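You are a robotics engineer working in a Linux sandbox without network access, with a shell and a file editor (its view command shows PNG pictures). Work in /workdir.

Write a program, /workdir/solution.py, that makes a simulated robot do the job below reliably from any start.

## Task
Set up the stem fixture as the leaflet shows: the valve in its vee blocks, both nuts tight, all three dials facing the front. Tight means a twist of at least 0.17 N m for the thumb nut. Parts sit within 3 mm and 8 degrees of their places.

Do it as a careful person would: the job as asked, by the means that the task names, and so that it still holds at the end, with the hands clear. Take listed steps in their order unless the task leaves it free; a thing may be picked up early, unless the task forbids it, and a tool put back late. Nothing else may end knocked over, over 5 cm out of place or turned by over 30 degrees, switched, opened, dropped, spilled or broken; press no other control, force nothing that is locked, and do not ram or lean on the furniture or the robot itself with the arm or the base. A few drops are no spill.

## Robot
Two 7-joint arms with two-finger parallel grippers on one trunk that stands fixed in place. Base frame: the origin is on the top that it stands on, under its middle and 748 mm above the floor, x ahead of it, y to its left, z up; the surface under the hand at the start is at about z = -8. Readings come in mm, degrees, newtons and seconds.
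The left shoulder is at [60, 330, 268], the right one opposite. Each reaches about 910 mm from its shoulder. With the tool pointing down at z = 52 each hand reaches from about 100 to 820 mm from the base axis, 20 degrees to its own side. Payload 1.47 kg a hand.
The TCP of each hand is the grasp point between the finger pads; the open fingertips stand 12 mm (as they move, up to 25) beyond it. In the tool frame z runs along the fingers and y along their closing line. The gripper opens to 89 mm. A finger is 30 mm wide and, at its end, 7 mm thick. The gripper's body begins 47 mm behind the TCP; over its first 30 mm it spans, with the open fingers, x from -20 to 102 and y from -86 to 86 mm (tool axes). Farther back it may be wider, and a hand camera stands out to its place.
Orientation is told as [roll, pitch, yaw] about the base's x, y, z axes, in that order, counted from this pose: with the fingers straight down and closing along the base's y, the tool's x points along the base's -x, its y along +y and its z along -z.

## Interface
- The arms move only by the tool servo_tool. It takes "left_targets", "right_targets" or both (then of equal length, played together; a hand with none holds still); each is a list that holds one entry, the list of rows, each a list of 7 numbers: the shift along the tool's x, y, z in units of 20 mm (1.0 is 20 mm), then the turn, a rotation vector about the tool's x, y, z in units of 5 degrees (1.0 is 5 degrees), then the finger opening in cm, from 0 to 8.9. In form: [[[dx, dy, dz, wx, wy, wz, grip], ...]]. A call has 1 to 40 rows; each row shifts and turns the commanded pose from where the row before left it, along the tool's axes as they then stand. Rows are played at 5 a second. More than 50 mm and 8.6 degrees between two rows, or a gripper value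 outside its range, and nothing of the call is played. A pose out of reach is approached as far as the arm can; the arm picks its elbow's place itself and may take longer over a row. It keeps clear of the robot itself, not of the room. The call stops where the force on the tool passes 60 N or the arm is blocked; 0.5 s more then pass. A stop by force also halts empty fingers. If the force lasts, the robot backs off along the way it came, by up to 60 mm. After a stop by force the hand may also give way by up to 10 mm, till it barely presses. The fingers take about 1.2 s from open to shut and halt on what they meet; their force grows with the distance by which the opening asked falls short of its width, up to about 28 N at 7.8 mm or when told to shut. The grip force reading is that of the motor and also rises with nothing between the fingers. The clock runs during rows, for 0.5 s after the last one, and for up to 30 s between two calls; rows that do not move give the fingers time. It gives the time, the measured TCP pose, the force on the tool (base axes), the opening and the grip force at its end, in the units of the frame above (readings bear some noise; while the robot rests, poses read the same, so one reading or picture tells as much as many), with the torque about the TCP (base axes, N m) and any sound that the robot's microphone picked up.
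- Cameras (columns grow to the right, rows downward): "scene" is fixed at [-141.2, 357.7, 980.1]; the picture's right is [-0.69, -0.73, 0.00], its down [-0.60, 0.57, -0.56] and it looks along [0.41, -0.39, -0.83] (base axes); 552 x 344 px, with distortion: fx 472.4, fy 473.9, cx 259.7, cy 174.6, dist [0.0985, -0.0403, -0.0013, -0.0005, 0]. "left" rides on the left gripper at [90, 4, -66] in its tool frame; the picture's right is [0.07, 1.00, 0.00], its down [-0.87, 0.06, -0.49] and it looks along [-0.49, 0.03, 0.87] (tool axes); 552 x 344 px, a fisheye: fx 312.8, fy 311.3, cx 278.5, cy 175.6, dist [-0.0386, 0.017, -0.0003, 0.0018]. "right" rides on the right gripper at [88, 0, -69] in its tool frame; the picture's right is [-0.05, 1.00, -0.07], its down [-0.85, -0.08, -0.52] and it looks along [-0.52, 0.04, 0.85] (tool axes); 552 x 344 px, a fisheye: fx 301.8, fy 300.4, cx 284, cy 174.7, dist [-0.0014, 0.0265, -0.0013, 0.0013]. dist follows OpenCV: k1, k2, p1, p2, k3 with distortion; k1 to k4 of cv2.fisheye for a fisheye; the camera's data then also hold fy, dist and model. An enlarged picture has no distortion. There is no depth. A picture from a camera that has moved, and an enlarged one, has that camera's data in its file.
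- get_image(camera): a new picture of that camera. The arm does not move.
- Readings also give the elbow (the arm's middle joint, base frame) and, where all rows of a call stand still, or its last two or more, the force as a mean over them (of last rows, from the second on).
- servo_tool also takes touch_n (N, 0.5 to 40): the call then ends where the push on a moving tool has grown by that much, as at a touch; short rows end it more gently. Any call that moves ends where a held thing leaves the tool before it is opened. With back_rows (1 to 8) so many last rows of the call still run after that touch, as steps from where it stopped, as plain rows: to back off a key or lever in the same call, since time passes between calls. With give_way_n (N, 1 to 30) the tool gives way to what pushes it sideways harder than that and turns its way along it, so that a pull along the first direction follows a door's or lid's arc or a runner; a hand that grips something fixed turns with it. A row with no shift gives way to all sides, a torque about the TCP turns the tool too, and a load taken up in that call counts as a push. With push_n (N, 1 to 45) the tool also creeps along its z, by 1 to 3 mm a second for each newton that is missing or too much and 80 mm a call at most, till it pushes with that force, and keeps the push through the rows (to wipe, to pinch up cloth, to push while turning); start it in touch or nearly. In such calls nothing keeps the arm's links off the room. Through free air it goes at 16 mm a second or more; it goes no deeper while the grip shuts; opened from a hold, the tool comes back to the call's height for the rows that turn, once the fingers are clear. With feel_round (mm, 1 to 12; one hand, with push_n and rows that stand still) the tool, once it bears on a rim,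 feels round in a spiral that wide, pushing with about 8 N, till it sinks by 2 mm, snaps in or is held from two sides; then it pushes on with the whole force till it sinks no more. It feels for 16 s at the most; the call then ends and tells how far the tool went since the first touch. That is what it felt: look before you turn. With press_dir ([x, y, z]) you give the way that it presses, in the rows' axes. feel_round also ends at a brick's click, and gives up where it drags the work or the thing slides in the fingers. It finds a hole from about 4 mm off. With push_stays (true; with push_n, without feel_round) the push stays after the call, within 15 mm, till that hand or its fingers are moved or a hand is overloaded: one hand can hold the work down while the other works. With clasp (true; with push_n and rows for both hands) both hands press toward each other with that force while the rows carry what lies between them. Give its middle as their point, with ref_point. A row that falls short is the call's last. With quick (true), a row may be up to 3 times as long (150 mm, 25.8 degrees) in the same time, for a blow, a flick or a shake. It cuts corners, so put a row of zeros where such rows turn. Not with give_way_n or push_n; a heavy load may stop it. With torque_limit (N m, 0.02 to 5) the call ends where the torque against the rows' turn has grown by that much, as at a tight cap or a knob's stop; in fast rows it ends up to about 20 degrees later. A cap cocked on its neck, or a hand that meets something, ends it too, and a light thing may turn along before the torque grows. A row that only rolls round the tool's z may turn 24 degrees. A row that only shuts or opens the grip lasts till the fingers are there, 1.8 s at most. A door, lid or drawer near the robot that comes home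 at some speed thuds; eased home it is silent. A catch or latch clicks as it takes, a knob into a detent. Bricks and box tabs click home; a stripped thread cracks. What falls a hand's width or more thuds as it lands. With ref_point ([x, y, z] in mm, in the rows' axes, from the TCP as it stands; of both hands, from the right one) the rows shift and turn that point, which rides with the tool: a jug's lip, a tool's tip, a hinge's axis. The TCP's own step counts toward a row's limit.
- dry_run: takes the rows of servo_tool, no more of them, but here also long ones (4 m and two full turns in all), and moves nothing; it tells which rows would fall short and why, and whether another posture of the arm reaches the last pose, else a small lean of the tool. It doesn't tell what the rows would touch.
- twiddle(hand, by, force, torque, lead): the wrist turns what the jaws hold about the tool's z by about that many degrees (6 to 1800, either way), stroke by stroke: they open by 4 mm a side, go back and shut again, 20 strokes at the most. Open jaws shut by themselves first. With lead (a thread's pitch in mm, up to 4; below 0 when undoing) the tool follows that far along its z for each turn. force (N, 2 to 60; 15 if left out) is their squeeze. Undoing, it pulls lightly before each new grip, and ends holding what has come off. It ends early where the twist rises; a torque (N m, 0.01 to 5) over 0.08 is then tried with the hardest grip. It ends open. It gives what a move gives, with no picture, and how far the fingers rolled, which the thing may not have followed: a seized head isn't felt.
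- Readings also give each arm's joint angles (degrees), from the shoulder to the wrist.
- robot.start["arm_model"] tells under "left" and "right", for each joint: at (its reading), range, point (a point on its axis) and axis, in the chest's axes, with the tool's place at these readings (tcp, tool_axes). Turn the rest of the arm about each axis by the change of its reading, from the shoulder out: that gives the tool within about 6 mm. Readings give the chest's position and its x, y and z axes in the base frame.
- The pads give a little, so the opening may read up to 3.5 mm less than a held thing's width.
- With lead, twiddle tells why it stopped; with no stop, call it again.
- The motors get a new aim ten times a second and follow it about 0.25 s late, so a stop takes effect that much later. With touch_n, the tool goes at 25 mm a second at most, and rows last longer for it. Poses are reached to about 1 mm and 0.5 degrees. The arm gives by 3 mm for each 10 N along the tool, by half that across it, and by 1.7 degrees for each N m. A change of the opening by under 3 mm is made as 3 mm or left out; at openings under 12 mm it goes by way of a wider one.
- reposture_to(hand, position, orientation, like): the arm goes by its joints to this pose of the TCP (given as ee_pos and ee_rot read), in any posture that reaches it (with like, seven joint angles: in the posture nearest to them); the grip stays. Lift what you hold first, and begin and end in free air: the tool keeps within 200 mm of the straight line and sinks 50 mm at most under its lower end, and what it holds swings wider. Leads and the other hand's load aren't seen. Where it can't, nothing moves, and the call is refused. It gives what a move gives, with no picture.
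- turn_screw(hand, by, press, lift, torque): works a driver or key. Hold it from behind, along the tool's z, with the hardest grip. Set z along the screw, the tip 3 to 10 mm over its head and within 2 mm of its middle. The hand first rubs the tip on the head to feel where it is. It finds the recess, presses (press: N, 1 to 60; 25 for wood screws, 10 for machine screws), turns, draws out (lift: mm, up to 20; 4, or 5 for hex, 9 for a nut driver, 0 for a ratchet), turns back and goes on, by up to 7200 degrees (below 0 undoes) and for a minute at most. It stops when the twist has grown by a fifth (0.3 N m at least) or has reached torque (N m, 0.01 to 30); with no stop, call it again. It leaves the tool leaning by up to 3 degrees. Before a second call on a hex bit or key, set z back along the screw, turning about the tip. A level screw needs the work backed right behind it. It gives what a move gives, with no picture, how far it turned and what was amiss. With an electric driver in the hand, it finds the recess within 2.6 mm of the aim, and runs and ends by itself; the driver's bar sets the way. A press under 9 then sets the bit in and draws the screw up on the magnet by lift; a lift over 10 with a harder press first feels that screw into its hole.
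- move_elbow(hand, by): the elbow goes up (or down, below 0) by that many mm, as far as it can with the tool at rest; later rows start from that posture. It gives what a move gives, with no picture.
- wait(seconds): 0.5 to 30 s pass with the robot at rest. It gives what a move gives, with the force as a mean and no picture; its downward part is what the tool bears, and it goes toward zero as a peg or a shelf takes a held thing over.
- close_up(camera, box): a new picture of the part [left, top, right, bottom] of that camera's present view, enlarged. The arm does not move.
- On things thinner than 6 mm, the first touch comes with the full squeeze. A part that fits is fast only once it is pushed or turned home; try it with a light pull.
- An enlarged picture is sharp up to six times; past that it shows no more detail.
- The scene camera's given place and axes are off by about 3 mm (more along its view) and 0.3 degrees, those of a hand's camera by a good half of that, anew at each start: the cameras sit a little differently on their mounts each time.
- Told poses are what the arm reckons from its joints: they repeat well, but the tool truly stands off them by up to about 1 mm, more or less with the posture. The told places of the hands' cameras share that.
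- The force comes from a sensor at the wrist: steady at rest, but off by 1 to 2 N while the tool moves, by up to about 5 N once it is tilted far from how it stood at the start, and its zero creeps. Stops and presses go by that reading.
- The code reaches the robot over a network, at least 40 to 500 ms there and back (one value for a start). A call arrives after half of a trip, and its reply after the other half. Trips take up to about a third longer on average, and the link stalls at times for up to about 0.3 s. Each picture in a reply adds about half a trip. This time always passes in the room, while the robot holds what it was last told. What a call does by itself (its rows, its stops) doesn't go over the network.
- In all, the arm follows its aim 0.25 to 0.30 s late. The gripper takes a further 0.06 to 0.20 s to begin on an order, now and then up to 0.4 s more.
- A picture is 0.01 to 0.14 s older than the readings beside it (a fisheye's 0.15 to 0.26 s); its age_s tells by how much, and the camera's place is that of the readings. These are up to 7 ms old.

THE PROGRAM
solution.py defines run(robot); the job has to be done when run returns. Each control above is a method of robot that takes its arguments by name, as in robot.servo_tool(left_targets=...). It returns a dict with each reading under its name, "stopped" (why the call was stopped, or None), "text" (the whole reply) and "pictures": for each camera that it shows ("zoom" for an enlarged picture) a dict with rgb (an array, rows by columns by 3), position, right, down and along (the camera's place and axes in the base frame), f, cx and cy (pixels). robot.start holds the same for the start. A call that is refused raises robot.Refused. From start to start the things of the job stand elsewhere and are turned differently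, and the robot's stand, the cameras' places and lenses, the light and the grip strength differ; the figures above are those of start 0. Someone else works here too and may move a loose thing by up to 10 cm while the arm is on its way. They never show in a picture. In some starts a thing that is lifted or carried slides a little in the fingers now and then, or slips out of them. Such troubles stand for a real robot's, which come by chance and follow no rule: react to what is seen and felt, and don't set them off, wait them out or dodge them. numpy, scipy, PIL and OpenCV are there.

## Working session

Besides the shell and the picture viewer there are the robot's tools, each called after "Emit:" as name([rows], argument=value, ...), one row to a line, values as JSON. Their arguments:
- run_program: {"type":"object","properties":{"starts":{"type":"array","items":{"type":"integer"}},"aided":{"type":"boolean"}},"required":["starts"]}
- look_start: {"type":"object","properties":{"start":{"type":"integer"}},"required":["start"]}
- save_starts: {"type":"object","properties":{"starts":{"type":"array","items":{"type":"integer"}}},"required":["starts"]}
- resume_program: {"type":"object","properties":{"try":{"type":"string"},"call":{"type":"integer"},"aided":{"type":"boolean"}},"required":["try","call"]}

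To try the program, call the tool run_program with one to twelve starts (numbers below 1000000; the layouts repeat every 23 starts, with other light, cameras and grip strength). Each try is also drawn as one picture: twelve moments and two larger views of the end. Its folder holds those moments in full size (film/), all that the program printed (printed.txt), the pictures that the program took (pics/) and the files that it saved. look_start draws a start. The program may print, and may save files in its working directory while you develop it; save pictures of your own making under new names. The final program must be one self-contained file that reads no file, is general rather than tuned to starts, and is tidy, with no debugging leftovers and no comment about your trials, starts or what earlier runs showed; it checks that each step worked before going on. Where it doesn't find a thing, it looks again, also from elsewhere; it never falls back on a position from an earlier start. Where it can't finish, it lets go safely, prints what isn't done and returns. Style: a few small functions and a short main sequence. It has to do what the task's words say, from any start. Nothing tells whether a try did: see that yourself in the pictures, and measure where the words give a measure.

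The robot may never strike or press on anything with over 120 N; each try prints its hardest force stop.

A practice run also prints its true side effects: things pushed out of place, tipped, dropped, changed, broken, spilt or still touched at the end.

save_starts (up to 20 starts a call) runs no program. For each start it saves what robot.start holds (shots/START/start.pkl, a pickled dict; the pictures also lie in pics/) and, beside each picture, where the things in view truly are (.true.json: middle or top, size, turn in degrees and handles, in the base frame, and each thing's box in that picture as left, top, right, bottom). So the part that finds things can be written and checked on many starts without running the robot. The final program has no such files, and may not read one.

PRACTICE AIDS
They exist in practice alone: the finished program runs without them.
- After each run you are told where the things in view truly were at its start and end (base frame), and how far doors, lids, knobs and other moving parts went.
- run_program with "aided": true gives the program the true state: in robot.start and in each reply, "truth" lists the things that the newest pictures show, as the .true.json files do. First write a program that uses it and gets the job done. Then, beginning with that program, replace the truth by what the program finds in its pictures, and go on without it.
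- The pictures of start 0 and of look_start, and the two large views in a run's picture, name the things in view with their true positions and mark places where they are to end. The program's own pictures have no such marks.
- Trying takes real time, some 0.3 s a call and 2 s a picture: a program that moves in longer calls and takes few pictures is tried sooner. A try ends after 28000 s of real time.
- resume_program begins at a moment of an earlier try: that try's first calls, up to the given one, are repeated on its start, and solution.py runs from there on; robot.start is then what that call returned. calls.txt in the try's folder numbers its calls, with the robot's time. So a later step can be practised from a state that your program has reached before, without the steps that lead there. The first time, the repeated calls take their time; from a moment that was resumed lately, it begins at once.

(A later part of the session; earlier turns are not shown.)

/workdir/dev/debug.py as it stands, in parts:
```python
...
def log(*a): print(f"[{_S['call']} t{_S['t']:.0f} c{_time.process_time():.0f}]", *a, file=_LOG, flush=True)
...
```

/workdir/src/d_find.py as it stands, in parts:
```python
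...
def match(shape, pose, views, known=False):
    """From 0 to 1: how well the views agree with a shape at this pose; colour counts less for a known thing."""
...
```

```bash
cd /workdir && cat src/e_arm.py src/f_bench.py
```

```text
# ---------------------------------------------------------------- obstacles

class Relief:
    """The height of the highest thing over each spot, also with everything widened by each of the MARGINS."""
    CELL, CORNER, SIZE, MARGINS = 1.5, np.array([-300, -1000]), np.array([960, 1340]), (1, 3, 8)

    def __init__(self, things, floor):
        self.floor, heights = floor, np.full(self.SIZE, floor, np.float32)
        for thing in things:
            for corners, planes in zip(thing.shape.solids, thing.shape.planes):
                self.raise_to(heights, apply(thing.pose, corners), planes @ inv(thing.pose))
        self.maps = [cv2.dilate(heights, cv2.getStructuringElement(cv2.MORPH_ELLIPSE, (2 * m + 1,) * 2))
                     for m in self.MARGINS]

    def raise_to(self, heights, corners, planes):
        cells = np.round((corners[:, :2] - self.CORNER) / self.CELL).astype(np.int32)
        low, high = np.clip([cells.min(0), cells.max(0)], 0, self.SIZE - 1)
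        shadow = np.zeros(high - low + 1, np.uint8)
        cv2.fillConvexPoly(shadow, cv2.convexHull(np.int32(cells - low)[:, ::-1].copy()), 1)
        cells, roof = np.argwhere(shadow) + low, planes[planes[:, 2] > .05]
        top = (-((cells * self.CELL + self.CORNER) @ roof[:, :2].T + roof[:, 3]) / roof[:, 2]).min(1)
        heights[tuple(cells.T)] = np.maximum(heights[tuple(cells.T)], top)

    def headroom(self, poses, points):
        """For each margin and pose: how far the points, carried by that pose, stay above everything."""
        room, points = np.zeros((3, len(poses))), np.float32(np.c_[points, np.ones(len(points))].T)
        for first in range(0, len(poses), 100):
            placed = np.float32(poses[first:first + 100, :3]) @ points
            i, j = (np.int32(placed[:, k] / self.CELL + float(.5 - self.CORNER[k] / self.CELL)).clip(0, self.SIZE[k] - 1)
                    for k in (0, 1))
            cells = i * self.SIZE[1] + j
            room[:, first:first + 100] = [(placed[:, 2] - heights.take(cells)).min(1) for heights in self.maps]
        return room

    def lifted_over(self, poses, points):
        """A row of poses, raised in one hump so that the points pass well over everything."""
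        tight, _, wide = self.headroom(poses, points)
        over_floor = (poses[:, 2, :3] @ points.T).min(1) + poses[:, 2, 3] - self.floor
        needed = poses[:, 2, 3] + np.maximum(22 - np.maximum(wide, tight - 90), 68 - over_floor).clip(0)
        needed = sliding_window_view(np.pad(needed, 3, 'edge'), 7).max(1)
        poses[:, 2, 3] = np.minimum(np.maximum.accumulate(needed), np.maximum.accumulate(needed[::-1])[::-1])
        return poses

    def crowding(self, poses, points):
        """A cost for each pose that grows as the points come near things, and is infinite if they touch."""
        tight, near, wide = self.headroom(poses, points)
        return np.where(tight < 1.2, np.inf, 1.5 * (near < 1.2) + .3 * (wide < 1.2) + .6 * ramp(near, 4, 1.2))


def robot_body(shoulders):
    """The columns of the arms and the mast between them."""
    solids = [lathe([(56, -10), (50, 60)]), box([-90, 80], [-28, 28], [60, 102]),
              np.vstack([ring(20, 100), ring(20, 700, shift(-220, 0, 0))])]
    for x, y, _ in shoulders:
        solids += [lathe([(67, 0), (66, 14)], shift(x, y, 0)), lathe([(50, 0), (52, 330)], shift(x, y, 0))]
    return Thing('robot', Shape([('dark', solid) for solid in solids]), SAME, True)


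# ---------------------------------------------------------------- the hands

DOWN, WIDE_OPEN = UPSIDE_DOWN, 88.
UPPER_ARM, FOREARM, WRIST_OFFSET, WRIST = 298., 351., 76., -247 * Z
TUCK = 25  # how far, at least, the elbow of an outstretched arm leans away from a wall
NEAR_TABLE = box(range(100, 400, 6), range(-380, 381, 6), [0])


class Mishap(Exception):
    """A step did not go as planned."""


def fingertip(opening):
    """How far the fingertips stand beyond the TCP."""
    return np.sqrt(55 ** 2 - (opening / 2 - 9) ** 2) - 30


@lru_cache(64)
def fingers(narrow, wide):
    """The room that the fingers take up between two openings."""
    inner, outer, tip = narrow / 2, wide / 2, max(fingertip(narrow), fingertip(wide))
    knuckle = (inner + 3, tip - 42), (outer + 18, tip - 41), (min(outer + 62, 86), tip - 68), (86, -77), (12, -77)
    solids = [box([-15.5, 15.5], [inner, outer + 7], [tip - 44, tip]),
              box([-8, 8], [inner + 7, outer + 13], [tip - 44, tip - 8]),
              np.array([(x, y, z) for x in (-15, 15) for y, z in knuckle])]
    return Shape([('dark', solid * [1, side, 1]) for solid in solids for side in (-1, 1)])


def between(a, b, step, degrees=7.8):
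    """Poses on the straight way from a to b, without a."""
    rotation = rotation_vector(inv(a) @ b)
    count = int(max(distance(a, b) / step, norm(rotation) / degrees)) + 1
    return [moved_to(a @ turn(rotation * t), a[:3, 3] * (1 - t) + b[:3, 3] * t) for t in np.arange(1, count + 1) / count]


class Hand:
    def __init__(self, robot, side):
        self.robot, self.side, self.outward = robot, side, 1 if side == 'left' else -1
        self.read(robot.start)
        self.opening, self.lens = self.width, robot.start['pictures'][side]
        self.mount = inv(self.pose) @ camera_pose(self.lens)
        self.mount_error, self.table_colour, self.snags, self.obstacles = SAME, None, [], []
        self.berth, self.cramped = self.pose, True
        self.shoulder = np.add(robot.start['chest position'], robot.start['arm_model'][side]['point'][0])
        camera = box([-18, 22], [-22, 22], [-36, 17]) + self.mount[:3, 3]
        self.body = Shape([('dark', np.vstack([box([-22, 22], [-60, 60], [-47]), box([-40, 40], [-62, 62], [-95, -150])])),
                           ('dark', camera), ('dark', np.vstack([camera[::2], box([35], [-12, 12], [-110, -150])])),
                           ('dark', lathe([(48, -150), (52, -290)], sides=12))])

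    @property
    def parked(self):
        return distance(self.pose, self.berth) < 10

    def read(self, reply, aim=None):
        """Takes in a reply's readings; aim is the pose that the arm was told to end in, if that is known."""
        self.reply, self.width, self.still = reply, reply[f'{self.side}_grip_width'], False
        tilt = Rotation.from_euler('xyz', reply[f'{self.side}_ee_rot'], degrees=True).as_rotvec(degrees=True)
        self.aim = self.pose = shift(*reply[f'{self.side}_ee_pos']) @ turn(tilt) @ DOWN
        self.roll = reply[f'{self.side}_joint angles'][6] * self.outward
        if aim is not None and not reply['stopped'] and distance(aim, self.pose) < 2:
            error = inv(aim) @ self.pose
            self.aim = aim @ nudge(.3 * np.r_[error[:3, 3], rotation_vector(error)])

    def rows(self, poses):
        steps = inv([self.aim, *poses[:-1]]) @ poses
        return np.c_[steps[:, :3, 3] / 20, rotation_vector(steps) / 5, np.full(len(steps), self.opening / 10)].tolist()

    def play(self, poses, **options):
        """Moves through the poses; tells whether it got through."""
        for stage in np.array_split(poses, (len(poses) + 39) // 40):
            self.read(self.robot.servo_tool(**{f'{self.side}_targets': [self.rows(stage)]}, **options), stage[-1])
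            if self.reply['stopped'] or ('out of reach' in self.reply['text'] and distance(self.pose, stage[-1]) > 6):
                return False
        return True

    def move(self, pose, step=40., **options):
        return self.play(between(self.aim, pose, step), **options)

    def rise(self, height, step=25., **options):
        return self.move(shift(0, 0, height) @ self.aim, step, **options)

    def settle(self):
        if not self.still:
            self.read(self.robot.wait(seconds=.5), self.aim)
            self.still = True

    def grip(self, opening):
        self.opening = opening
        self.play([self.aim])

    def mind_elbow(self):
        """Brings the elbow back up if it has sagged; beside a wall, tucks that of an outstretched arm inward."""
        joints, place, tilt, elbow = (self.reply[f'{self.side}_{key}'] for key in ('joint angles', 'ee_pos', 'ee_rot', 'elbow'))
        reach = apply(self.pose, WRIST) - self.shoulder
        normal = np.cross(reach, elbow - self.shoulder)
        with suppress(self.robot.Refused):
            if self.cramped and joints[1] > 35:
                if joints[2] > -TUCK:
                    like = joints + np.array([.4, 0, -1, 0, 1, 0, 0]) * (joints[2] + TUCK + 15)
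                    self.read(self.robot.reposture_to(hand=self.side, position=place, orientation=tilt, like=like.tolist()))
            elif angle(normal, np.cross(reach, Z)) > (5 if self.cramped and normal[2] * self.outward > 0 else 32):
                self.read(self.robot.move_elbow(hand=self.side, by=300), self.aim)

    def reaches(self, poses):
        """Asks the robot whether the arm can follow these poses from where it is."""
        chosen = np.unique(np.linspace(0, len(poses) - 1, 40).round().astype(int))
        try:
            reply = self.robot.dry_run(**{f'{self.side}_targets': [self.rows(np.array(poses)[chosen])]})
        except self.robot.Refused:
            return False
        return 'every row is in reach' in reply['text']

    def skin(self, narrow, wide):
        return np.vstack([fingers(round(narrow), round(wide)).skin, self.body.skin])

    def posture(self, poses):
        """Bearing from the shoulder, lean from straight down and wrist roll (0: camera outward) of tool poses."""
        heading = bearing(poses[:, :3, 3] - 200 * poses[:, :3, 2] - self.shoulder)
        local = Rotation.from_euler('z', -heading, degrees=True).as_matrix() @ poses[:, :3, :3]
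        lean = unit(np.cross(-Z, local[:, :, 2])) * angle(-Z, local[:, :, 2])[:, None]
        return heading, lean, bearing(Rotation.from_rotvec(-lean, degrees=True).apply(local[:, :, 0].copy()))

    def elbow_room(self, poses):
        """For tool poses: how far the arm is stretched, and how far its bowed forearm stays from the obstacles."""
        wrist, ahead = apply_each(poses, WRIST) - self.shoulder, poses[:, :3, 2]
        reach = wrist + WRIST_OFFSET * unit(np.cross(np.cross(wrist, ahead), ahead))
        length, aside = norm(reach, axis=1, keepdims=True), unit(np.cross(Z, wrist))
        along = np.clip((length ** 2 + UPPER_ARM ** 2 - FOREARM ** 2) / (2 * length), -UPPER_ARM, UPPER_ARM)
        up, out = np.cross(unit(reach), aside), self.outward * aside
        tuck = np.radians(TUCK) * self.cramped * ramp(length, 520, 580)
        elbow = unit(reach) * along + unit(up - tuck * out) * np.sqrt(UPPER_ARM ** 2 - along ** 2)
        forearm = [wrist, reach] + [elbow + t * (reach - elbow) + 65 * unit(out + tuck * up) for t in (0, .3, .6)]
        gaps = [thing.shape.outside(apply(inv(thing.pose), self.shoulder + points))
                for thing in self.obstacles for points in forearm]
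        return length[:, 0], np.min([np.full(len(poses), 500.), *gaps], 0)

    def strain(self, poses):
        """A cost for each tool pose that grows toward the arm's limits and near poses that gave trouble."""
        _, lean, roll = self.posture(poses)
        wrist, (stretch, room) = apply_each(poses, WRIST), self.elbow_room(poses)
        tilt, out = norm(lean, axis=1), norm((wrist - self.shoulder)[:, :2], axis=1)
        to_other = norm(([wrist, poses[:, :3, 3]] - self.shoulder * [1, -1, 1])[..., :2], axis=2).min(0)
        cost = (stretch / 1350 + 3 * ramp(stretch, 570, 650) + 3 * ramp(out, 260, 130) + 3 * ramp(to_other, 280, 170)
                + (tilt / 50) ** 2 + .3 * (tilt > 3) + (roll / 200) ** 2 + 2 * ramp(abs(roll) + abs(lean[:, 0]), 140, 200)
                + 3 * ramp(room, 90, 50))
        for snag in self.snags:
            cost += (2 * np.exp(-(((poses - snag) / [.7, .7, .35, 70]) ** 2).sum((1, 2)))
                     + .8 * np.exp(-(norm(wrist - apply(snag, WRIST), axis=1) / 60) ** 2))
        return np.where((stretch > 650) | (stretch < 112) | (out < 120) | (tilt > 68) | (room < 50), np.inf, cost)

    def arc(self, start, roll, goal, bulge):
        """Closely spaced poses that swing round the shoulder from start to goal, farther out by bulge midway."""
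        ends = np.array([start, goal])
        headings, leans, rolls = self.posture(ends)
        rolls[0] += 360 * round((roll - rolls[0]) / 360)
        offsets = ends[:, :3, 3] - self.shoulder
        ends = np.c_[headings, leans, rolls, bearing(offsets), norm(offsets[:, :2], axis=1), offsets[:, 2], [0, np.pi]]
        count = int(max(distance(start, goal) / 30, norm(np.diff(leans, axis=0)) / 5, np.ptp(headings + rolls) / 6.5)) + 1
        return np.array([shift(*self.shoulder + apply(turn(v[5] * Z), [v[6] + bulge * np.sin(v[8]), 0, v[7]]))
                         @ turn(v[0] * Z) @ turn(v[1:4]) @ turn((v[4] + 180) * Z) @ DOWN
                         for v in np.linspace(*ends, 3 * count + 1)])

    def route(self, start, roll, goal, relief, skin):
        """Poses that lead from above start to above goal over everything, with room for the elbow, or None."""
        found = []
        for bulge in (0, 50, 100) if self.cramped else (0,):
            poses = relief.lifted_over(self.arc(start, roll, goal, bulge), skin)[::3]
            if poses[:, 2, 3].max() < max(560, start[2, 3], goal[2, 3]) + 1:
                stretch, room = self.elbow_room(poses)
                found.append((min(room.min(), 90) - bulge * (.05 + (stretch.max() > 580)), list(poses)))
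        return best_of(found)[1]

    def follow(self, poses):
        """Moves along the poses, and backs off if the arm runs into something."""
        steps = [self.aim] + [pose for a, b in zip([self.aim] + poses, poses) for pose in between(a, b, 46)]
        if not self.play(steps[1:]):
            trouble = self.reply['stopped'] or 'the arm fell short'
            if 'blocked' in trouble:
                self.snags.append(self.pose)
                self.move(steps[max(0, np.argmin([distance(step, self.pose) for step in steps]) - 2)])
            raise Mishap(trouble)

    def picture(self, point, radius):
        """An enlarged picture of the ball about a point, in multiples of the table's colour, without the fingers."""
        local = apply(inv(self.pose @ self.mount), point)
        middle = [self.lens['cx'], self.lens['cy']] + unit(local[:2]) * np.radians(angle(local, Z)) * self.lens['f']
        half, size = max(22, self.lens['f'] * np.arctan(radius / norm(local))), np.array(self.lens['rgb'].shape[1::-1])
        window = np.r_[np.clip(middle - half, 0, size - 40), np.clip(middle + half, 40, size)]
        shot = self.robot.close_up(camera=self.side, box=window.astype(int).tolist())['pictures']['zoom']
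        view = View(None, camera_pose(shot) @ self.mount_error, shot['f'], (shot['cx'], shot['cy']), side=self.side)
        tool = camera_pose(shot) @ inv(self.mount)
        apart = round(self.width) + 9 * (self.opening == 0)
        own = fingers(apart, apart).solids + self.body.solids[:1]
        free = covered(view, [apply(tool, solid) for solid in own], shot['rgb'].shape[:2], 3) == 0
        if self.table_colour is None:
            self.table_colour = commonest_colour(sample(shot['rgb'], view.project(NEAR_TABLE)))
        view.image = np.dstack([shot['rgb'] / self.table_colour, free]).astype(np.float32)
        return view


def camera_pose(shot):
    axes = Rotation.from_matrix(np.c_[shot['right'], shot['down'], shot['along']])
    return shift(*shot['position']) @ turn(axes.as_rotvec(degrees=True))


def commonest_colour(colours):
    logs = np.log(colours[colours.min(1) > 30] + 1.)
    hues = logs[:, [0, 2]] - logs[:, [1]]
    alike = norm(hues - hues[::60, None], axis=2) < .06
    return np.exp(np.median(logs[alike[alike.sum(1).argmax()]], 0))


# ---------------------------------------------------------------- the bench: what is known of it, and getting about

SIGHT_LINES = np.array([Z] + [apply(spin @ turn(lean * Y), Z) for lean in (16, 32, 48) for spin in spins(10)])
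BERTHS = [(swung, 290, 60) for swung in (70, 55)] + [(swung, 230, 340) for swung in (40, 20, 0, -15, -30)]


class Bench:
    def __init__(self, robot):
        self.hands = [Hand(robot, side) for side in ('left', 'right')]
        self.things = [robot_body([hand.shoulder for hand in self.hands])]
        self.things += [Thing('foot', shape_of('foot', 1.), shift(*hand.shoulder[:2], 0), True) for hand in self.hands]
        self.floor, self.scale, self.lost, self.false_finds = -8., 1., [], []
        self.random = np.random.default_rng(0)

    def named(self, *names):
        return [thing for thing in self.things if thing.name in names]

    def loose(self, *names):
        return [thing for thing in self.named(*names or COUNTS) if not thing.fixed]

    def lacks(self, name):
        return len(self.named(name)) < COUNTS[name]

    @property
    def plate(self):
        return self.named('plate')[0]

    def forget(self, part):
        self.things.remove(part)
        self.lost.append(part)

    def doubt(self, name, pose):
        """How much speaks against a find: all such parts are known, or a like find there has proved false."""
        return .15 * (not self.lacks(name)) + .08 * sum(old.name == name and distance(old.pose, pose) < 15
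                                                        for old in self.false_finds)

    def relief(self, *without):
        return Relief([thing for thing in self.things if thing not in without], self.floor)

    def travel(self, hand, goal, relief, load=()):
        """Takes a hand over everything to a pose; tells whether the arm could."""
        if not load:
            hand.mind_elbow()
        hand.opening = 0 if load else WIDE_OPEN
        skin = np.vstack([hand.skin(hand.width, max(hand.width, hand.opening)), *load])
        way = hand.route(hand.pose, hand.roll, goal, relief, skin)
        if not way or not hand.reaches(way + [goal]):
            hand.snags.append(goal)
            return False
        while hand.cramped and len(way) > 5:
            hand.follow(way[:5])
            hand.mind_elbow()
            del way[:5]
        hand.follow(way + [goal])
        hand.mind_elbow()
        return True

    def share_room(self):
        """Gives each arm a berth to wait in, out at its side or else high up, and the things to keep its links off."""
        wall = self.named('wall')[0]
        for hand, other in zip(self.hands, self.hands[::-1]):
            berths = np.array([shift(*hand.shoulder) @ turn(swung * hand.outward * Z) @ shift(out, 0, up)
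                               @ turn(100 * hand.outward * Z) @ DOWN for swung, out, up in BERTHS])
            clear = self.relief().headroom(berths, lathe([(100, -30), (170, 0)]))[0] > 0
            hand.berth = berths[clear.argmax() if clear.any() else -1]
            hand.cramped = wall.shape.outside(apply(inv(wall.pose), [hand.shoulder]))[0] < 400
            other.obstacles = self.named('wall', 'leaflet') + [Thing('hand', shape_of('hand', 1.), hand.berth),
                                                               Thing('work', shape_of('work', 1.), self.plate.pose)]

    def park(self, hand):
        if not hand.parked and not self.travel(hand, hand.berth, self.relief()):
            raise Mishap(f'the {hand.side} arm cannot get out of the way')

    def make_room(self, hand):
        self.park(self.hands[hand is self.hands[0]])

    def screened(self, point, eyes):
        """For each eye: whether the robot or the leaflet hides a point from it."""
        return np.any([hidden(thing, eyes, point) for thing in self.named('robot', 'leaflet')], 0)

    def picture(self, hand, point, radius):
        hand.settle()
        view = hand.picture(point, radius)
        view.screens = self.named('robot', 'leaflet')
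        return view

    def aim(self, point, away, direction=Z, hands=None):
        """Brings a camera to look at a point from about that direction; gives the hand that carries it."""
        lines = apply(swing(Z, direction), SIGHT_LINES)
        lines = list(lines[~self.screened(point, point + away * lines)])
        relief, options = self.relief(), {}
        for hand in hands or self.hands:
            held = spins(18) @ DOWN @ turn(20 * Y) @ shift(*-hand.mount[:3, 3])
            poses = np.vstack([shift(*point + away * line) @ swing(Z, line) @ held for line in lines or [Z]])
            costs = ((angle(apply_each(poses, hand.mount[:3, 3]) - point, direction) / 28) ** 2 + .5 * hand.parked
                     + abs(hand.posture(poses)[2] - hand.roll) / 300)
            clear = relief.headroom(poses, 1.25 * hand.skin(88, 88)[::3])[2] > 25
            options[hand] = poses, np.where(clear, costs, np.inf)
        for _ in range(8):
            totals = {hand: costs + hand.strain(poses) for hand, (poses, costs) in options.items()}
            hand = min(totals, key=lambda h: totals[h].min())
            if np.isfinite(totals[hand].min()):
                self.make_room(hand)
                if self.travel(hand, options[hand][0][totals[hand].argmin()], relief):
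                    return hand
        raise Mishap('no camera can be brought to look there')

    def look(self, point, radius, away, direction=Z, hands=None):
        return self.picture(self.aim(point, away, direction, hands), point, radius)
```

```bash
cd /workdir && cat src/h_plan.py src/i_carry.py
```

```text
# ---------------------------------------------------------------- choosing a hand and a grip

PLAY = 9.  # how much wider than a part the fingers open


@dataclass
class Plan:
    """A hand takes a part of that width at the tool pose pick and lets it go at place."""
    cost: float = np.inf
    part: Thing = None
    hand: Hand = None
    width: float = 0.
    pick: np.ndarray = None
    place: np.ndarray = None

    @property
    def goal(self):
        return self.place @ inv(self.pick) @ self.part.pose


@lru_cache
def grips(name, scale):
    """For each way to grip a part: its width, tool poses in the part's frame and their costs."""
    ways, corners = [], shape_of(name, scale).corners
    options = box(np.arange(0, 360, 7.5), [-10, -5, 0, 5, 10], [-7, -3, 0, 2.5, 5, 8, 12])
    for frame, width, across, along, cost in GRIPS[name]:
        frame, tip = moved_to(frame, frame[:3, 3] * scale), fingertip(width * scale)
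        tools = np.array([frame @ turn(pitch * Y) @ DOWN @ shift(off, 0, depth - tip) for pitch, off, depth in options])
        patch = apply(frame, box(np.linspace(-across, across, 7), [0], np.linspace(-along, along, 7)) * scale)
        inside = np.array([apply_each(inv(tools), point) for point in patch])
        held = ramp(np.minimum(15.5 - abs(inside[..., 0]), tip - inside[..., 2]), 0, 4).mean(0)
        proud = corners[abs(apply(inv(frame), corners)[:, 1]) > width * scale / 2 + .5][::4]
        for corner in proud:
            spot = apply_each(inv(tools), corner)
            held[(abs(spot[:, 0]) < 17) & (spot[:, 2] < tip + 1.5)] = 0
        costs = cost + 2.5 * ramp(held, .7, .1) ** 2 + (options[:, 1] / 18) ** 2 + options[:, 2] / 200
        ways.append((width * scale, tools[held > .17], costs[held > .17]))
    return ways


def plan_move(bench, part, goals, goal_costs):
    """The cheapest way to take a part to one of the goals in one go."""
    relief, best = bench.relief(part), Plan()
    starts = part.pose @ symmetries(part.name)
    for lean, (width, tools, costs) in product((5, 68), grips(part.name, bench.scale)):
        picks, places = starts[:, None] @ tools, goals[:, None] @ tools
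        steep = [poses[..., 2, 2] < -np.cos(np.radians(lean)) for poses in (picks, places)]
        usable = steep[0].any(0) & steep[1].any(0) & (costs + .5 + (lean > 5) < best.cost)
        if not usable.any():
            continue
        pick_costs, place_costs = (handling_costs(bench, relief, poses, chosen & usable, width)
                                   for poses, chosen in zip((picks, places), steep))
        place_costs += np.reshape(goal_costs, (-1, 1))
        for hand, own in zip(bench.hands, pick_costs):
            eyes = apply_each(picks[np.isfinite(own)], hand.mount[:3, 3]) + 70 * Z
            own[np.isfinite(own)] += 3 * bench.screened(part.middle, eyes)
        totals = costs + pick_costs.min(1) + place_costs.min(1) + [[.15 * hand.parked] for hand in bench.hands]
        h, k = np.unravel_index(totals.argmin(), totals.shape)
        if totals[h, k] < best.cost:
            best = Plan(totals[h, k], part, bench.hands[h], width,
                        picks[pick_costs[h, :, k].argmin(), k], places[place_costs[h, :, k].argmin(), k])
    return best


def handling_costs(bench, relief, poses, chosen, width):
    """For each hand and each of the chosen tool poses: the cost of opening or shutting the fingers there."""
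    costs = np.full((2, *chosen.shape), np.inf)
    costs[:, chosen] = [hand.strain(poses[chosen]) for hand in bench.hands]
    chosen = np.isfinite(costs).any(0)
    jaws = fingers(round(width), round(width + PLAY)).skin
    costs[:, chosen] += relief.crowding(poses[chosen], jaws)
    for hand, own in zip(bench.hands, costs):
        chosen = np.isfinite(own)
        own[chosen] += np.where(relief.headroom(poses[chosen], hand.body.skin[::3])[2] > 4, 0, np.inf)
    return costs


def free_spot(bench, part):
    """A clear spot of the table that both hands reach well, away from where a part lies."""
    spots = box(range(160, 620, 20), range(-500, 501, 20), [bench.floor])
    spots = spots[in_work_area(bench, spots, -50)]
    relief, poses = bench.relief(part), np.array([shift(*spot) for spot in spots])
    costs = sum(ramp(abs(norm((spots - hand.shoulder)[:, :2], axis=1) - 430), 50, 500) for hand in bench.hands)
    for radius, weight in ((10, 9), (30, 9), (50, 3), (70, .6), (100, .2)):
        costs += weight * (relief.headroom(poses, ring(radius, 1))[2] < 0)
    costs += 2 * ramp(bench.plate.shape.outside(apply(inv(bench.plate.pose), spots)), 110, 50)
    return spots[(costs + (norm(spots - part.middle, axis=1) < 60)).argmin()]


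def plan_aside(bench, part):
    """The cheapest way to lay a part on a clear spot, if possible in a handier way."""
    spot, rolls = free_spot(bench, part), spins(2) if part.name in ROUND else symmetries(part.name)
    gaps = (0, 4, 14) if part.name in ('nut', 'bush') else (0,)
    choices = list(product(enumerate(RESTS[part.name]), spins(12), rolls, gaps))
    goals = [laid(part.shape, spin @ rest @ roll, spot + gap * Z) for (_, rest), spin, roll, gap in choices]
    costs = [20 * rank * (part.name not in ('dial', 'valve')) + gap / 2 for (rank, _), _, _, gap in choices]
    return plan_move(bench, part, np.array(goals), costs)


def plan_shove(bench, part):
    """The cheapest way to get a part toward a clear spot with shut fingers.

    They drag it by its top, or push it or just its lower end after a run-up.
    """
    reliefs, plans = [bench.relief()] + 4 * [bench.relief(part)], [Plan()]
    wanted = unit((free_spot(bench, part) - part.middle) * [1, 1, 0])
    tips = np.vstack([shift(0, 0, 3 + lean / 4) @ spins(24) @ turn(lean * Y) @ DOWN @ shift(0, 0, -fingertip(0))
                      for lean in (0, 20, 30, 40, 50)])
    ends = [level_at(bench, apply(part.pose, share * part.shape.corners[:, 2].min() * Z)) for share in (0, .7)]
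    touches = [(end, run_up, 1 + 3 * k) for k, end in enumerate(ends) for run_up in (25, 35, 50, 90)]
    if part.name not in ROUND:
        touches.append((np.r_[ends[0][:2], apply(part.pose, part.shape.corners)[:, 2].max() - 6], 0, 0))
    for hand, veer, (spot, run_up, cost) in product(bench.hands, range(-105, 106, 15), touches):
        way = apply(turn(veer * Z), wanted)
        path = [shift(*spot + gone * way) @ tips for gone in np.linspace(-run_up, max(30, 60 - run_up), 4)]
        blocked = reliefs[1].headroom(np.array([shift(*40 * way + 3 * Z) @ part.pose]), part.shape.skin)[0] < 0
        costs = cost + hand.strain(path[0]) + hand.strain(path[-1]) + abs(veer) / 60 + 6 * blocked
        for relief, poses in zip(reliefs[run_up == 0:], path):
            costs[costs < np.inf] += relief.crowding(poses[costs < np.inf], hand.skin(0, 0))
        plans.append(Plan(costs.min(), part, hand, 0, path[0][costs.argmin()], path[-1][costs.argmin()]))
    return min(plans, key=lambda plan: plan.cost)


def plan_turn(bench, part, degrees):
    """The cheapest way to turn a part at its place about its own axis."""
    height, width = np.multiply(TURNING_GRIPS[part.name], bench.scale)
    picks = part.pose @ shift(0, 0, height + fingertip(width)) @ spins(24 if part.name in ROUND else 2) @ DOWN
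    places, plans = picks @ turn(-degrees * Z), [Plan()]
    for hand in bench.hands:
        costs = hand.strain(picks) + hand.strain(places) + .15 * hand.parked
        plans.append(Plan(costs.min(), part, hand, width, picks[costs.argmin()], places[costs.argmin()]))
    return min(plans, key=lambda plan: plan.cost)


def rehearsed(bench, planner, *arguments):
    """The planner's cheapest plan that the robot says the arm can follow."""
    for _ in range(12):
        plan = planner(bench, *arguments)
        if not plan.hand:
            break
        bench.make_room(plan.hand)
        plan.hand.mind_elbow()
        hand, relief, way = plan.hand, bench.relief(plan.part), [plan.hand.aim]
        load = apply(inv(plan.pick) @ plan.part.pose, plan.part.shape.corners)
        for goal, roll in ((plan.pick, hand.roll), (plan.place, 0)):
            leg = hand.route(way[-1], roll, goal, relief, load) or []
            way += leg[::len(leg) // 16 + 1] + leg[-1:] + [goal]
            if not leg or not hand.reaches(way):
                hand.snags.append(goal)
                break
        else:
            return plan
    return Plan()


# ---------------------------------------------------------------- taking and carrying

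def above(pose, relief, skin, clearance, least):
    """The pose raised by at least `least`, and so far that the skin clears everything."""
    return shift(0, 0, max(least, clearance - relief.headroom(np.array([pose]), skin)[1, 0])) @ pose


def withdrawn(pose, height):
    """A tool pose raised in such a way that open fingers slide off what is between them."""
    way = Z - pose[:3, 1] * pose[2, 1]
    return shift(*way / way[2] * height) @ pose


def among(bench, view, subject):
    """The view with everything near its subject as what may hide that."""
    view.screens = [thing for thing in bench.things if thing is not subject and thing.name != 'wall'
                    and norm(thing.middle - subject.middle) < thing.shape.radius + subject.shape.radius + 50]
    return view


def portrait(bench, hand, part):
    return among(bench, bench.picture(hand, part.middle, part.shape.radius + 25), part)


def confirm(bench, part, views):
    """Brings a part's pose up to date, also if it lies another way up, or forgets the part if it is gone."""
    score, pose = track(part.shape, part.pose, views, freedom(part.name, part.pose), 10, part.name == 'valve')
    found = [(score + .06, score, pose)]
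    for view, handy in product(views[-2:], (True, False)) if part.name in SMALL and score < SURE else ():
        _, guess = find_small(part.name, part.shape, level_at(bench, part.middle), view.without(view.screens, 1), handy)
        if guess is not None:
            score, pose = refine(part.shape, guess, views, freedom(part.name, guess))
            found.append((score, score, pose))
    _, score, pose = best_of(found)
    if score < .35:
        bench.forget(part)
        bench.false_finds.append(part)
        raise Mishap(f'the {part.name} is not where it was')
    part.pose = pose
    if part.name in PLAIN_TOPS and freedom(part.name, pose) == ON_LEVEL:
        part.pose = way_up(part.shape, pose, views[-1], np.multiply(PLAIN_TOPS[part.name], bench.scale))
    if part.name == 'dial' and abs(pose[2, 1]) > .97:
        flat = laid(part.shape, swing(pose[:3, 1], pose[2, 1] * Z) @ pose, level_at(bench, part.middle))
        _, part.pose = best_of([(.7 * score, pose), track(part.shape, flat, views, ON_LEVEL, 10)])


def examine(bench, part):
    """Close looks from two sides at a part that does not stand on a face; gives the pictures."""
    if freedom(part.name, part.pose) != FREE:
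        return []
    across = .35 * unit(np.cross(Z, part.pose[:3, 2] + .2 * part.pose[:3, 0]))
    views = [portrait(bench, bench.aim(part.middle, 220, unit(Z + side)), part) for side in (across, -across)]
    confirm(bench, part, views)
    return views


def hover_over(bench, plan):
    hand, relief = plan.hand, bench.relief()
    bench.make_room(hand)
    if not bench.travel(hand, above(plan.pick, relief, hand.skin(plan.width, WIDE_OPEN), 20, 50), relief):
        raise Mishap(f'the {plan.part.name} is out of reach')


def last_look(bench, plan, views):
    """Corrects a plan by where the part now lies."""
    part, before = plan.part, plan.part.pose
    confirm(bench, part, [*views, portrait(bench, plan.hand, part)])
    part.pose = min(part.pose @ symmetries(part.name), key=lambda pose: norm(pose - before))
    if distance(before, part.pose) > 8 or norm(rotation_vector(inv(before) @ part.pose)) > 20:
        raise Mishap(f'the {part.name} has moved')
    if part.name in ROUND:
        part.pose = moved_to(swing(before[:3, 2], part.pose[:3, 2]) @ before, part.pose[:3, 3])
    plan.pick = part.pose @ inv(before) @ plan.pick


def holds(plan):
    return -3.5 < plan.hand.width - plan.width < 2.8


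def grasp(plan):
    """Lowers the fingers round a part and shuts them."""
    hand, pick = plan.hand, plan.pick
    hand.grip(plan.width + PLAY)
    hand.follow([withdrawn(pick, hand.pose[2, 3] - pick[2, 3] - 5)])
    if hand.move(pick, 4, touch_n=4) or distance(hand.pose, pick) < 2.5:
        hand.grip(0)
        if holds(plan):
            return
    hand.snags.append(pick)
    let_go(plan)
    raise Mishap(f'the fingers did not get hold of the {plan.part.name}')


def let_go(plan):
    hand = plan.hand
    hand.grip(plan.width + PLAY)
    clear = withdrawn(hand.aim, 55)
    if not hand.move(clear, 12):
        hand.mind_elbow()
        hand.move(clear, 12)
    hand.grip(WIDE_OPEN)


def in_hand(bench, plan, view, held):
    """How the part now sits in the fingers, as its pose in the tool's frame, and whether that could be seen.

    One picture tells depth poorly, so little of a shift along the line of sight is believed.
    """
    hand, part = plan.hand, plan.part
    part.pose = before = hand.pose @ held
    score, pose = refine(part.shape, before, [among(bench, view, part)], (1.5, .6, 1.5, 1, .5, 1), hand.pose, True)
    found = [(score - .02 * distance(pose, before), score, pose)]
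    for pitch, x, z in product((0, -14, 14), (0, -4, 4), (0, 5)):
        if best_of(found)[0] < GOOD:
            slid = shift(x, 0, z + 12) @ turn(pitch * Y) @ shift(0, 0, -12)
            score, pose = refine(part.shape, hand.pose @ slid @ held, [view], (3, .6, 3, 1, 6, 1), hand.pose, True)
            change = .02 * min(distance(pose, before), 6) + .02 * min(angle(pose[:3, 2], before[:3, 2]), 5)
            found.append((score - change, score, pose))
    _, score, pose = best_of(found)
    if score < .25:
        return held, False
    pinch = apply(hand.pose, 12 * Z)
    sight, moved = pinch - view.eye, apply(pose @ inv(before), pinch) - pinch
    level_sight = sight * [1, 1, .4]
    part.pose = shift(*-.8 * sight * (moved @ level_sight) / (sight @ level_sight)) @ pose
    return inv(hand.pose) @ part.pose, True


def drift_of(bench, base, view):
    """The small move that takes a fixed thing from where it is thought to be to where the view shows it."""
    step = adjust(base.shape, lambda x, _: base.pose @ nudge(x), (1, 1, .3, .01, .01, .4), [among(bench, view, base)],
                  (7, 5, 3, 2))
    return base.pose @ nudge(step) @ inv(base.pose)


def lower(hand, place):
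    """Lowers what the hand holds till it bears."""
    hand.move(moved_to(place, np.r_[place[:2, 3], hand.aim[2, 3]]), 8)
    hand.move(shift(0, 0, -4) @ place, 2.5, touch_n=3.5)


def work_home(plan, held, place):
    """Eases a part that has caught down to its place, by twisting and feeling round; tells whether it got there."""
    hand, name = plan.hand, plan.part.name
    twists = np.array([1, 2, 3, 2, 1, 0, -1, -2, -3, -2, -1, 0] * 2) * (2.5 if name == 'dial' else 6)
    for twisting in (False,) if name in ('vee block', 'valve', 'bridge') else (True, True, False, True):
        if holds(plan) and hand.pose[2, 3] > place[2, 3] + 1.5:
            axis, down = shift(*(hand.aim @ held)[:3, 3]), (-hand.pose[2, :3]).tolist()
            if twisting:
                hand.play([axis @ turn(twist * Z) @ inv(axis) @ hand.aim for twist in twists], push_n=7, press_dir=down)
            else:
                hand.play([hand.aim] * 3, push_n=10, feel_round=3, press_dir=down)
    return -2.5 < hand.pose[2, 3] - place[2, 3] < 3


def deliver(bench, plan, goal, held, base):
    """Carries a held part over its goal, looks at both, and lowers it."""
    hand, part, relief = plan.hand, plan.part, bench.relief(plan.part)
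    load = apply(held, part.shape.skin)
    hover = above(goal @ inv(held), relief, np.vstack([load, hand.skin(plan.width, plan.width)]), 16, 20)
    hand.follow(between(hand.aim, shift(0, 0, 20) @ hand.aim, 8))
    if not bench.travel(hand, hover, relief, [load]):
        raise Mishap('the place is out of reach')
    for _ in range(3):
        middle = apply(hand.pose @ held, part.shape.middle)
        view = bench.picture(hand, (2 * middle + goal[:3, 3]) / 3, max(70, part.shape.radius + 20))
        if not holds(plan):
            raise Mishap(f'the {part.name} has slipped out')
        held, seen = in_hand(bench, plan, view, held)
        if base and not seen:
            raise Mishap(f'the {part.name} cannot be made out in the fingers')
        place = (drift_of(bench, base, view) if base else SAME) @ goal @ inv(held)
        lower(hand, place)
        if not base or work_home(plan, held, place) or not holds(plan):
            return
        hand.rise(hover[2, 3] - hand.pose[2, 3], 10)
    raise Mishap(f'the {part.name} does not go home')


def carry(bench, plan, views, base=None):
    """Takes a part to the plan's goal and lets it go there; else puts it back or notes its loss."""
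    hand, part, goal = plan.hand, plan.part, plan.goal
    hover_over(bench, plan)
    last_look(bench, plan, views)
    grasp(plan)
    held = inv(hand.pose) @ part.pose
    try:
        deliver(bench, plan, goal, held, base)
    except Mishap:
        hand.grip(0)
        if hand.width > 2 or norm((hand.pose @ held - goal)[:2, 3]) > 15:
            put_back(bench, plan, held)
            bench.forget(part)
            raise
    let_go(plan)
    part.pose = goal


def shove(bench, plan):
    """Pushes or drags a part along with shut fingers; it then has to be found anew."""
    hand = plan.hand
    hover_over(bench, plan)
    hand.grip(0)
    if hand.move(plan.pick, 3, touch_n=3.5):
        hand.move(plan.place, 4, touch_n=10)
    elif distance(hand.pose, plan.pick) < 7:
        hand.move(plan.place @ inv(plan.pick) @ hand.aim, 3, push_n=4, press_dir=(-hand.pose[2, :3]).tolist())
    hand.rise(60)
    plan.part.pose = plan.goal
    bench.forget(plan.part)


def put_back(bench, plan, held):
    """Sets a part that is still held down where it was taken or, failing that, on what is under it."""
    hand = plan.hand
    if hand.width > 2:
        hand.snags.append(plan.place)
        with suppress(Mishap):
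            bench.travel(hand, shift(0, 0, 40) @ plan.pick, bench.relief(plan.part), [apply(held, plan.part.shape.skin)])
    if hand.width > 2:
        hand.rise(plan.pick[2, 3] - hand.pose[2, 3] - 2, 3, touch_n=3)
        let_go(plan)
    plan.part.pose = hand.pose @ held
```

```bash
cd /workdir && cat lg.sh ms.sh; J=1 ./lg.sh 23 57 150 170 330 | grep -Ev 'refine|plan_move| err |track'
```

```text
#!/bin/bash
# lg.sh run start from to [width]  : log lines between call numbers
awk -v a=$3 -v b=$4 '{n=substr($1,2)+0; if(n>=a&&n<=b) print}' runs/$(printf %03d $1)_start$2/log.txt | sed -E 's/(left|right) joints allow[^]]*\]//; s/the force on the tool changed by as much as was asked[^.]*\.?/TOUCH/; s/stops so far: [0-9]+, the hardest at [0-9]+ N//; s/ +/ /g; s/\[ /[/g; s/ cpu 0\.[0-9]//; s/stopped in row ([0-9]+) \((left|right) hand\):/@\1/; s/ t[0-9]+ c[0-9]+\]/]/' | if [ -z "$J" ]; then sed -E 's/ J \[[^]]*\]//'; else cat; fi | cut -c1-${5:-260}
#!/bin/bash
# ms.sh run starts... : steps and mishaps
r=$1; shift
for s in "$@"; do echo -n "$s: "; grep -E "STEP|MISHAP|heard|Error" runs/$(printf %03d $r)_start$s/log.txt | grep -v "does not come right" | sed -E 's/^\[([0-9]+) t[0-9]+ c[0-9]+\] STEP ([0-9]+).*/S\2@\1/; s/^\[([0-9]+) t[0-9]+ c[0-9]+\] MISHAP (the )?(.{0,48}).*/[\1 \3]/; s/^\[([0-9]+) t.*heard: ([a-z, ]{0,20}).*/<\1 \2>/' | tr '\n' ' '; echo; done
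[151] . r 4 [556.3 -67. 139.4] [0 0 176] F [-0.1 0.2 -0.3] w 0.0 J [11 24 19 102 -9 56 38] 
[153] . r 26 [156.5 -601. 328. ] [0 0 -170] F [-0.1 -0.2 -0.1] w 87.5 J [-37 -42 -22 133 -15 87 -63] 
[155] . l 5 [346.7 229.2 543.7] [0 0 102] F [-0.3 0. -0.1] w 88.8 J [137 26 -144 79 18 121 -80] 
[156] . l 5 [419.5 163.5 437.4] [0 0 122] F [-0.2 0.6 0.4] w 88.8 J [128 28 -126 94 23 102 -54] 
[157] . l move_elbow {'by': 300} [419.4 163.9 437.6] [0 0 122] F [-0.2 0.4 -0.3] w 88.8 J [151 18 -138 95 12 98 -45] left hand out of reach, approached as far as the arm can: row 1
[158] . l 5 [483.1 86.7 329.8] [0 0 143] F [-0.2 0. 0. ] w 88.8 J [142 -5 -109 98 -5 80 -3] 
[159] . l move_elbow {'by': 300} [483.1 86.5 329.9] [0 0 143] F [-0.2 0.1 0.1] w 88.8 J [142 -5 -109 98 -5 80 -3] left hand out of reach, approached as far as the arm can: row 1
[160] . l 5 [533.4 -7.1 221.9] [0 0 164] F [-0.4 0. 0. ] w 88.8 J [170 -36 -118 88 -32 76 39] 
[161] . l move_elbow {'by': 300} [532.7 -6.2 223. ] [0 0 164] F [-0.1 0.2 0.1] w 88.8 J [173 -33 -124 88 -28 74 36] left hand out of reach, approached as far as the arm can: row 1
[162] . l 4 [556.3 -63.8 161.5] [0 0 176] F [-0.3 0.2 0. ] w 88.8 J [175 -72 -90 74 -73 94 66] left hand out of reach, approached as far as the arm can: row 3 (row 3: joint 1 at its end (1 is at the shoulder); short by 4.0 mm and 0.0 degrees)
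[162] MISHAP the arm fell short
[163] . l move_elbow {'by': 300} [556.6 -63.6 161.8] [0 0 176] F [-0.1 0. 0. ] w 88.8 J [175 -70 -93 74 -70 93 65] left hand out of reach, approached as far as the arm can: row 1
[164] dry left hand would fall short: row 1 (row 1: joint 1 at its end (1 is at the shoulder); short by 16.0 mm and 0.0 degrees; another posture of the arm reaches the last pose)
[164] MISHAP the left arm cannot get out of the way
```

```bash
cd /workdir && J=1 ./lg.sh 23 57 0 156 200 | grep -E '\. l |dry' | cut -c1-170 | tail -45; cat dev/fk.py
```

```text
[1] . l move_elbow {'by': 300} [375.9 111.4 313.6] [0 0 0] F [0.1 0. 0.1] w 88.8 J [51 -19 -14 121 -5 77 -141] left hand out of reach, approached as far as the arm can: r
[3] . l 5 [380.2 140. 352. ] [-3 3 26] F [0.1 0. 0. ] w 88.8 J [46 -22 -14 118 -1 82 -122] 
[4] . l move_elbow {'by': 300} [380.2 139.9 351.6] [-3 3 25] F [0.1 0. -0.2] w 88.8 J [46 -22 -14 118 -1 82 -122] left hand out of reach, approached as far as the arm can
[5] . l 5 [381.6 175.6 389.9] [-4 9 58] F [-0.2 -0.1 0.1] w 88.8 J [38 -25 -14 115 4 87 -97] 
[6] . l move_elbow {'by': 300} [381.7 175.4 389.6] [-4 9 58] F [-0.2 -0.1 0.2] w 88.8 J [38 -25 -14 115 4 87 -97] left hand out of reach, approached as far as the arm can
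[7] . l 6 [379.9 210. 420.8] [0 16 90] F [-0.2 0.1 0.1] w 88.8 J [30 -29 -15 114 9 89 -72] 
[8] . l move_elbow {'by': 300} [380. 209.8 420.7] [0 16 90] F [-0.3 0.1 0.1] w 88.8 J [30 -29 -15 114 8 89 -72] left hand out of reach, approached as far as the arm can: 
[24] . l move_elbow {'by': 300} [379.9 209.9 420.7] [0 16 90] F [-0.2 0.1 0.1] w 88.8 J [30 -29 -15 114 8 89 -72] left hand out of reach, approached as far as the arm can
[26] . l 7 [384. 127.6 379.9] [2 -2 81] F [-0.1 0.1 -0.2] w 88.8 J [37 -16 -3 108 -2 90 -66] 
[30] . l 5 [488.5 105.6 372.8] [-8 -1 87] F [0.1 0. 0.1] w 88.8 J [34 -4 -4 99 -5 79 -62] 
[31] . l 5 [625.5 98.2 362. ] [-19 1 94] F [0. -0.1 0.2] w 88.8 J [31 13 -6 84 -8 66 -59] 
[32] . l 2 [653.3 98.8 357. ] [-21 2 96] F [-0.5 -0.4 -0.1] w 88.8 J [30 16 -7 82 -8 63 -58] 
[36] . l 5 [660.6 39.1 283.6] [-12 -2 80] F [0. -0.2 0.3] w 88.8 J [31 31 -5 69 -3 70 -73] 
[37] . l 6 [662. -38.9 135.3] [0 0 58] F [0.7 -0.3 0.7] w 88.8 J [31 59 2 42 -2 79 -89] 
[38] . l reposture_to {'position': [662.0, -38.9, 135.3], 'orientation': [0.0, -0.2, 58.5], 'like': [47.64, 59.3, -40.0, 41.9, 40.1, 78.9, -89.3]} [662.4 -38.5 135.2] [0 
[42] . l 5 [552.9 -36.6 134.1] [0 0 53] F [-0.5 0.1 0. ] w 88.8 J [67 40 -41 86 28 64 -106] 
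[43] . l 3 [502.2 -29. 134. ] [0 0 51] F [-0.2 0.1 0.2] w 88.8 J [76 32 -44 100 25 59 -106] 
[47] . l 5 [523.2 -31.4 133. ] [0 0 77] F [-0.3 0. 0.1] w 88.8 J [74 36 -46 95 29 62 -84] 
[48] . l 5 [549.3 -33. 132.2] [0 0 108] F [-0.1 0.1 0. ] w 88.8 J [73 43 -50 87 35 66 -56] 
[49] . l 5 [576.8 -33.1 132.8] [0 0 139] F [-0.2 -0.1 -0.1] w 88.8 J [70 50 -53 79 40 71 -27] 
[50] . l 2 [581.3 -33.7 132.6] [0 0 145] F [-0.1 -0.1 0. ] w 88.8 J [70 50 -54 78 41 72 -21] 
[54] . l 5 [581.2 -34.1 132.8] [0 0 171] F [-0.1 0.1 -0.1] w 88.8 J [72 53 -58 78 44 74 3] 
[55] . l 5 [581.7 -33.2 133.2] [0 0 -157] F [-0.3 0.1 0. ] w 88.8 J [73 55 -62 77 48 76 33] 
[56] . l 6 [581.3 -34.1 133.1] [0 0 -125] F [-0.1 -0.1 0. ] w 88.8 J [75 58 -66 77 52 78 64] 
[60] . l 5 [543.6 33. 231.2] [0 0 -150] F [0. 0.1 0. ] w 88.8 J [85 41 -75 90 41 80 36] 
[61] . l 5 [489.2 106.2 331.5] [0 0 178] F [-0.1 0.4 0. ] w 88.8 J [108 22 -95 98 23 84 9] 
[62] . l 5 [426.1 172.3 430.2] [0 0 147] F [0. 0.4 0. ] w 88.8 J [132 25 -128 96 19 100 -28] 
[63] . l 5 [356.8 226.2 529.1] [0 0 116] F [-0.4 0.1 0.1] w 88.8 J [143 25 -146 83 15 117 -62] 
[64] . l 6 [281.5 270.1 608. ] [0 0 85] F [0. 0.1 -0.1] w 88.8 J [142 23 -154 64 14 136 -99] 
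[155] . l 5 [346.7 229.2 543.7] [0 0 102] F [-0.3 0. -0.1] w 88.8 J [137 26 -144 79 18 121 -80] 
[156] . l 5 [419.5 163.5 437.4] [0 0 122] F [-0.2 0.6 0.4] w 88.8 J [128 28 -126 94 23 102 -54] 
_s0=pickle.load(open('/workdir/shots/0/start.pkl','rb'))
def fk(side,J):
    a=_s0['arm_model'][side]; T=shift(*_s0['chest position']); pts=[]
    for k in range(7):
        p=np.array(a['point'][k]); pts.append(apply(T,p)); T=T@shift(*p)@turn(np.array(a['axis'][k])*(J[k]-a['at'][k]))@shift(*-p)
    return np.array(pts+[apply(T,a['tcp'])])
def scene_view(st):
    s=pickle.load(open(f'/workdir/shots/{st}/start.pkl','rb'))['pictures']['scene']
    K=np.array([[s['f'],0,s['cx']],[0,s['fy'],s['cy']],[0,0,1]]); return raw_view(dict(s,rgb=cv2.undistort(s['rgb'],K,np.array(s['dist']))))
```

```bash
cd /workdir && cat > dev/jstat.py <<'E'
import re,sys,glob,numpy as np
for f in sorted(glob.glob(f'runs/{sys.argv[1]}_start*/log.txt')):
    rows={'l':[], 'r':[]}
    for line in open(f):
        m=re.match(r'\[(\d+) .*?\] \. ([lr]) .* J \[([^\]]*)\]',line)
        if m: rows[m[2]].append([int(m[1])]+[float(x) for x in m[3].split()])
    out=f.split('/')[1]
    for s in 'lr':
        a=np.array(rows[s])
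        if len(a): out+=f' | {s} J1 {a[:,1].min():.0f}..{a[:,1].max():.0f} J3 {a[:,3].min():.0f}@{a[a[:,3].argmin(),0]:.0f}..{a[:,3].max():.0f}@{a[a[:,3].argmax(),0]:.0f} J5 {a[:,5].min():.0f}..{a[:,5].max():.0f}'
    print(out)
E
python3 dev/jstat.py 023; python3 dev/jstat.py 022; python3 dev/jstat.py 021
```

```text
023_start25
023_start26
023_start29
023_start31
023_start33
023_start34
023_start36
023_start38
023_start39
023_start57
022_start11
021_start11
021_start23
021_start24
021_start27
021_start28
021_start30
021_start34
021_start35
021_start37
021_start43
```

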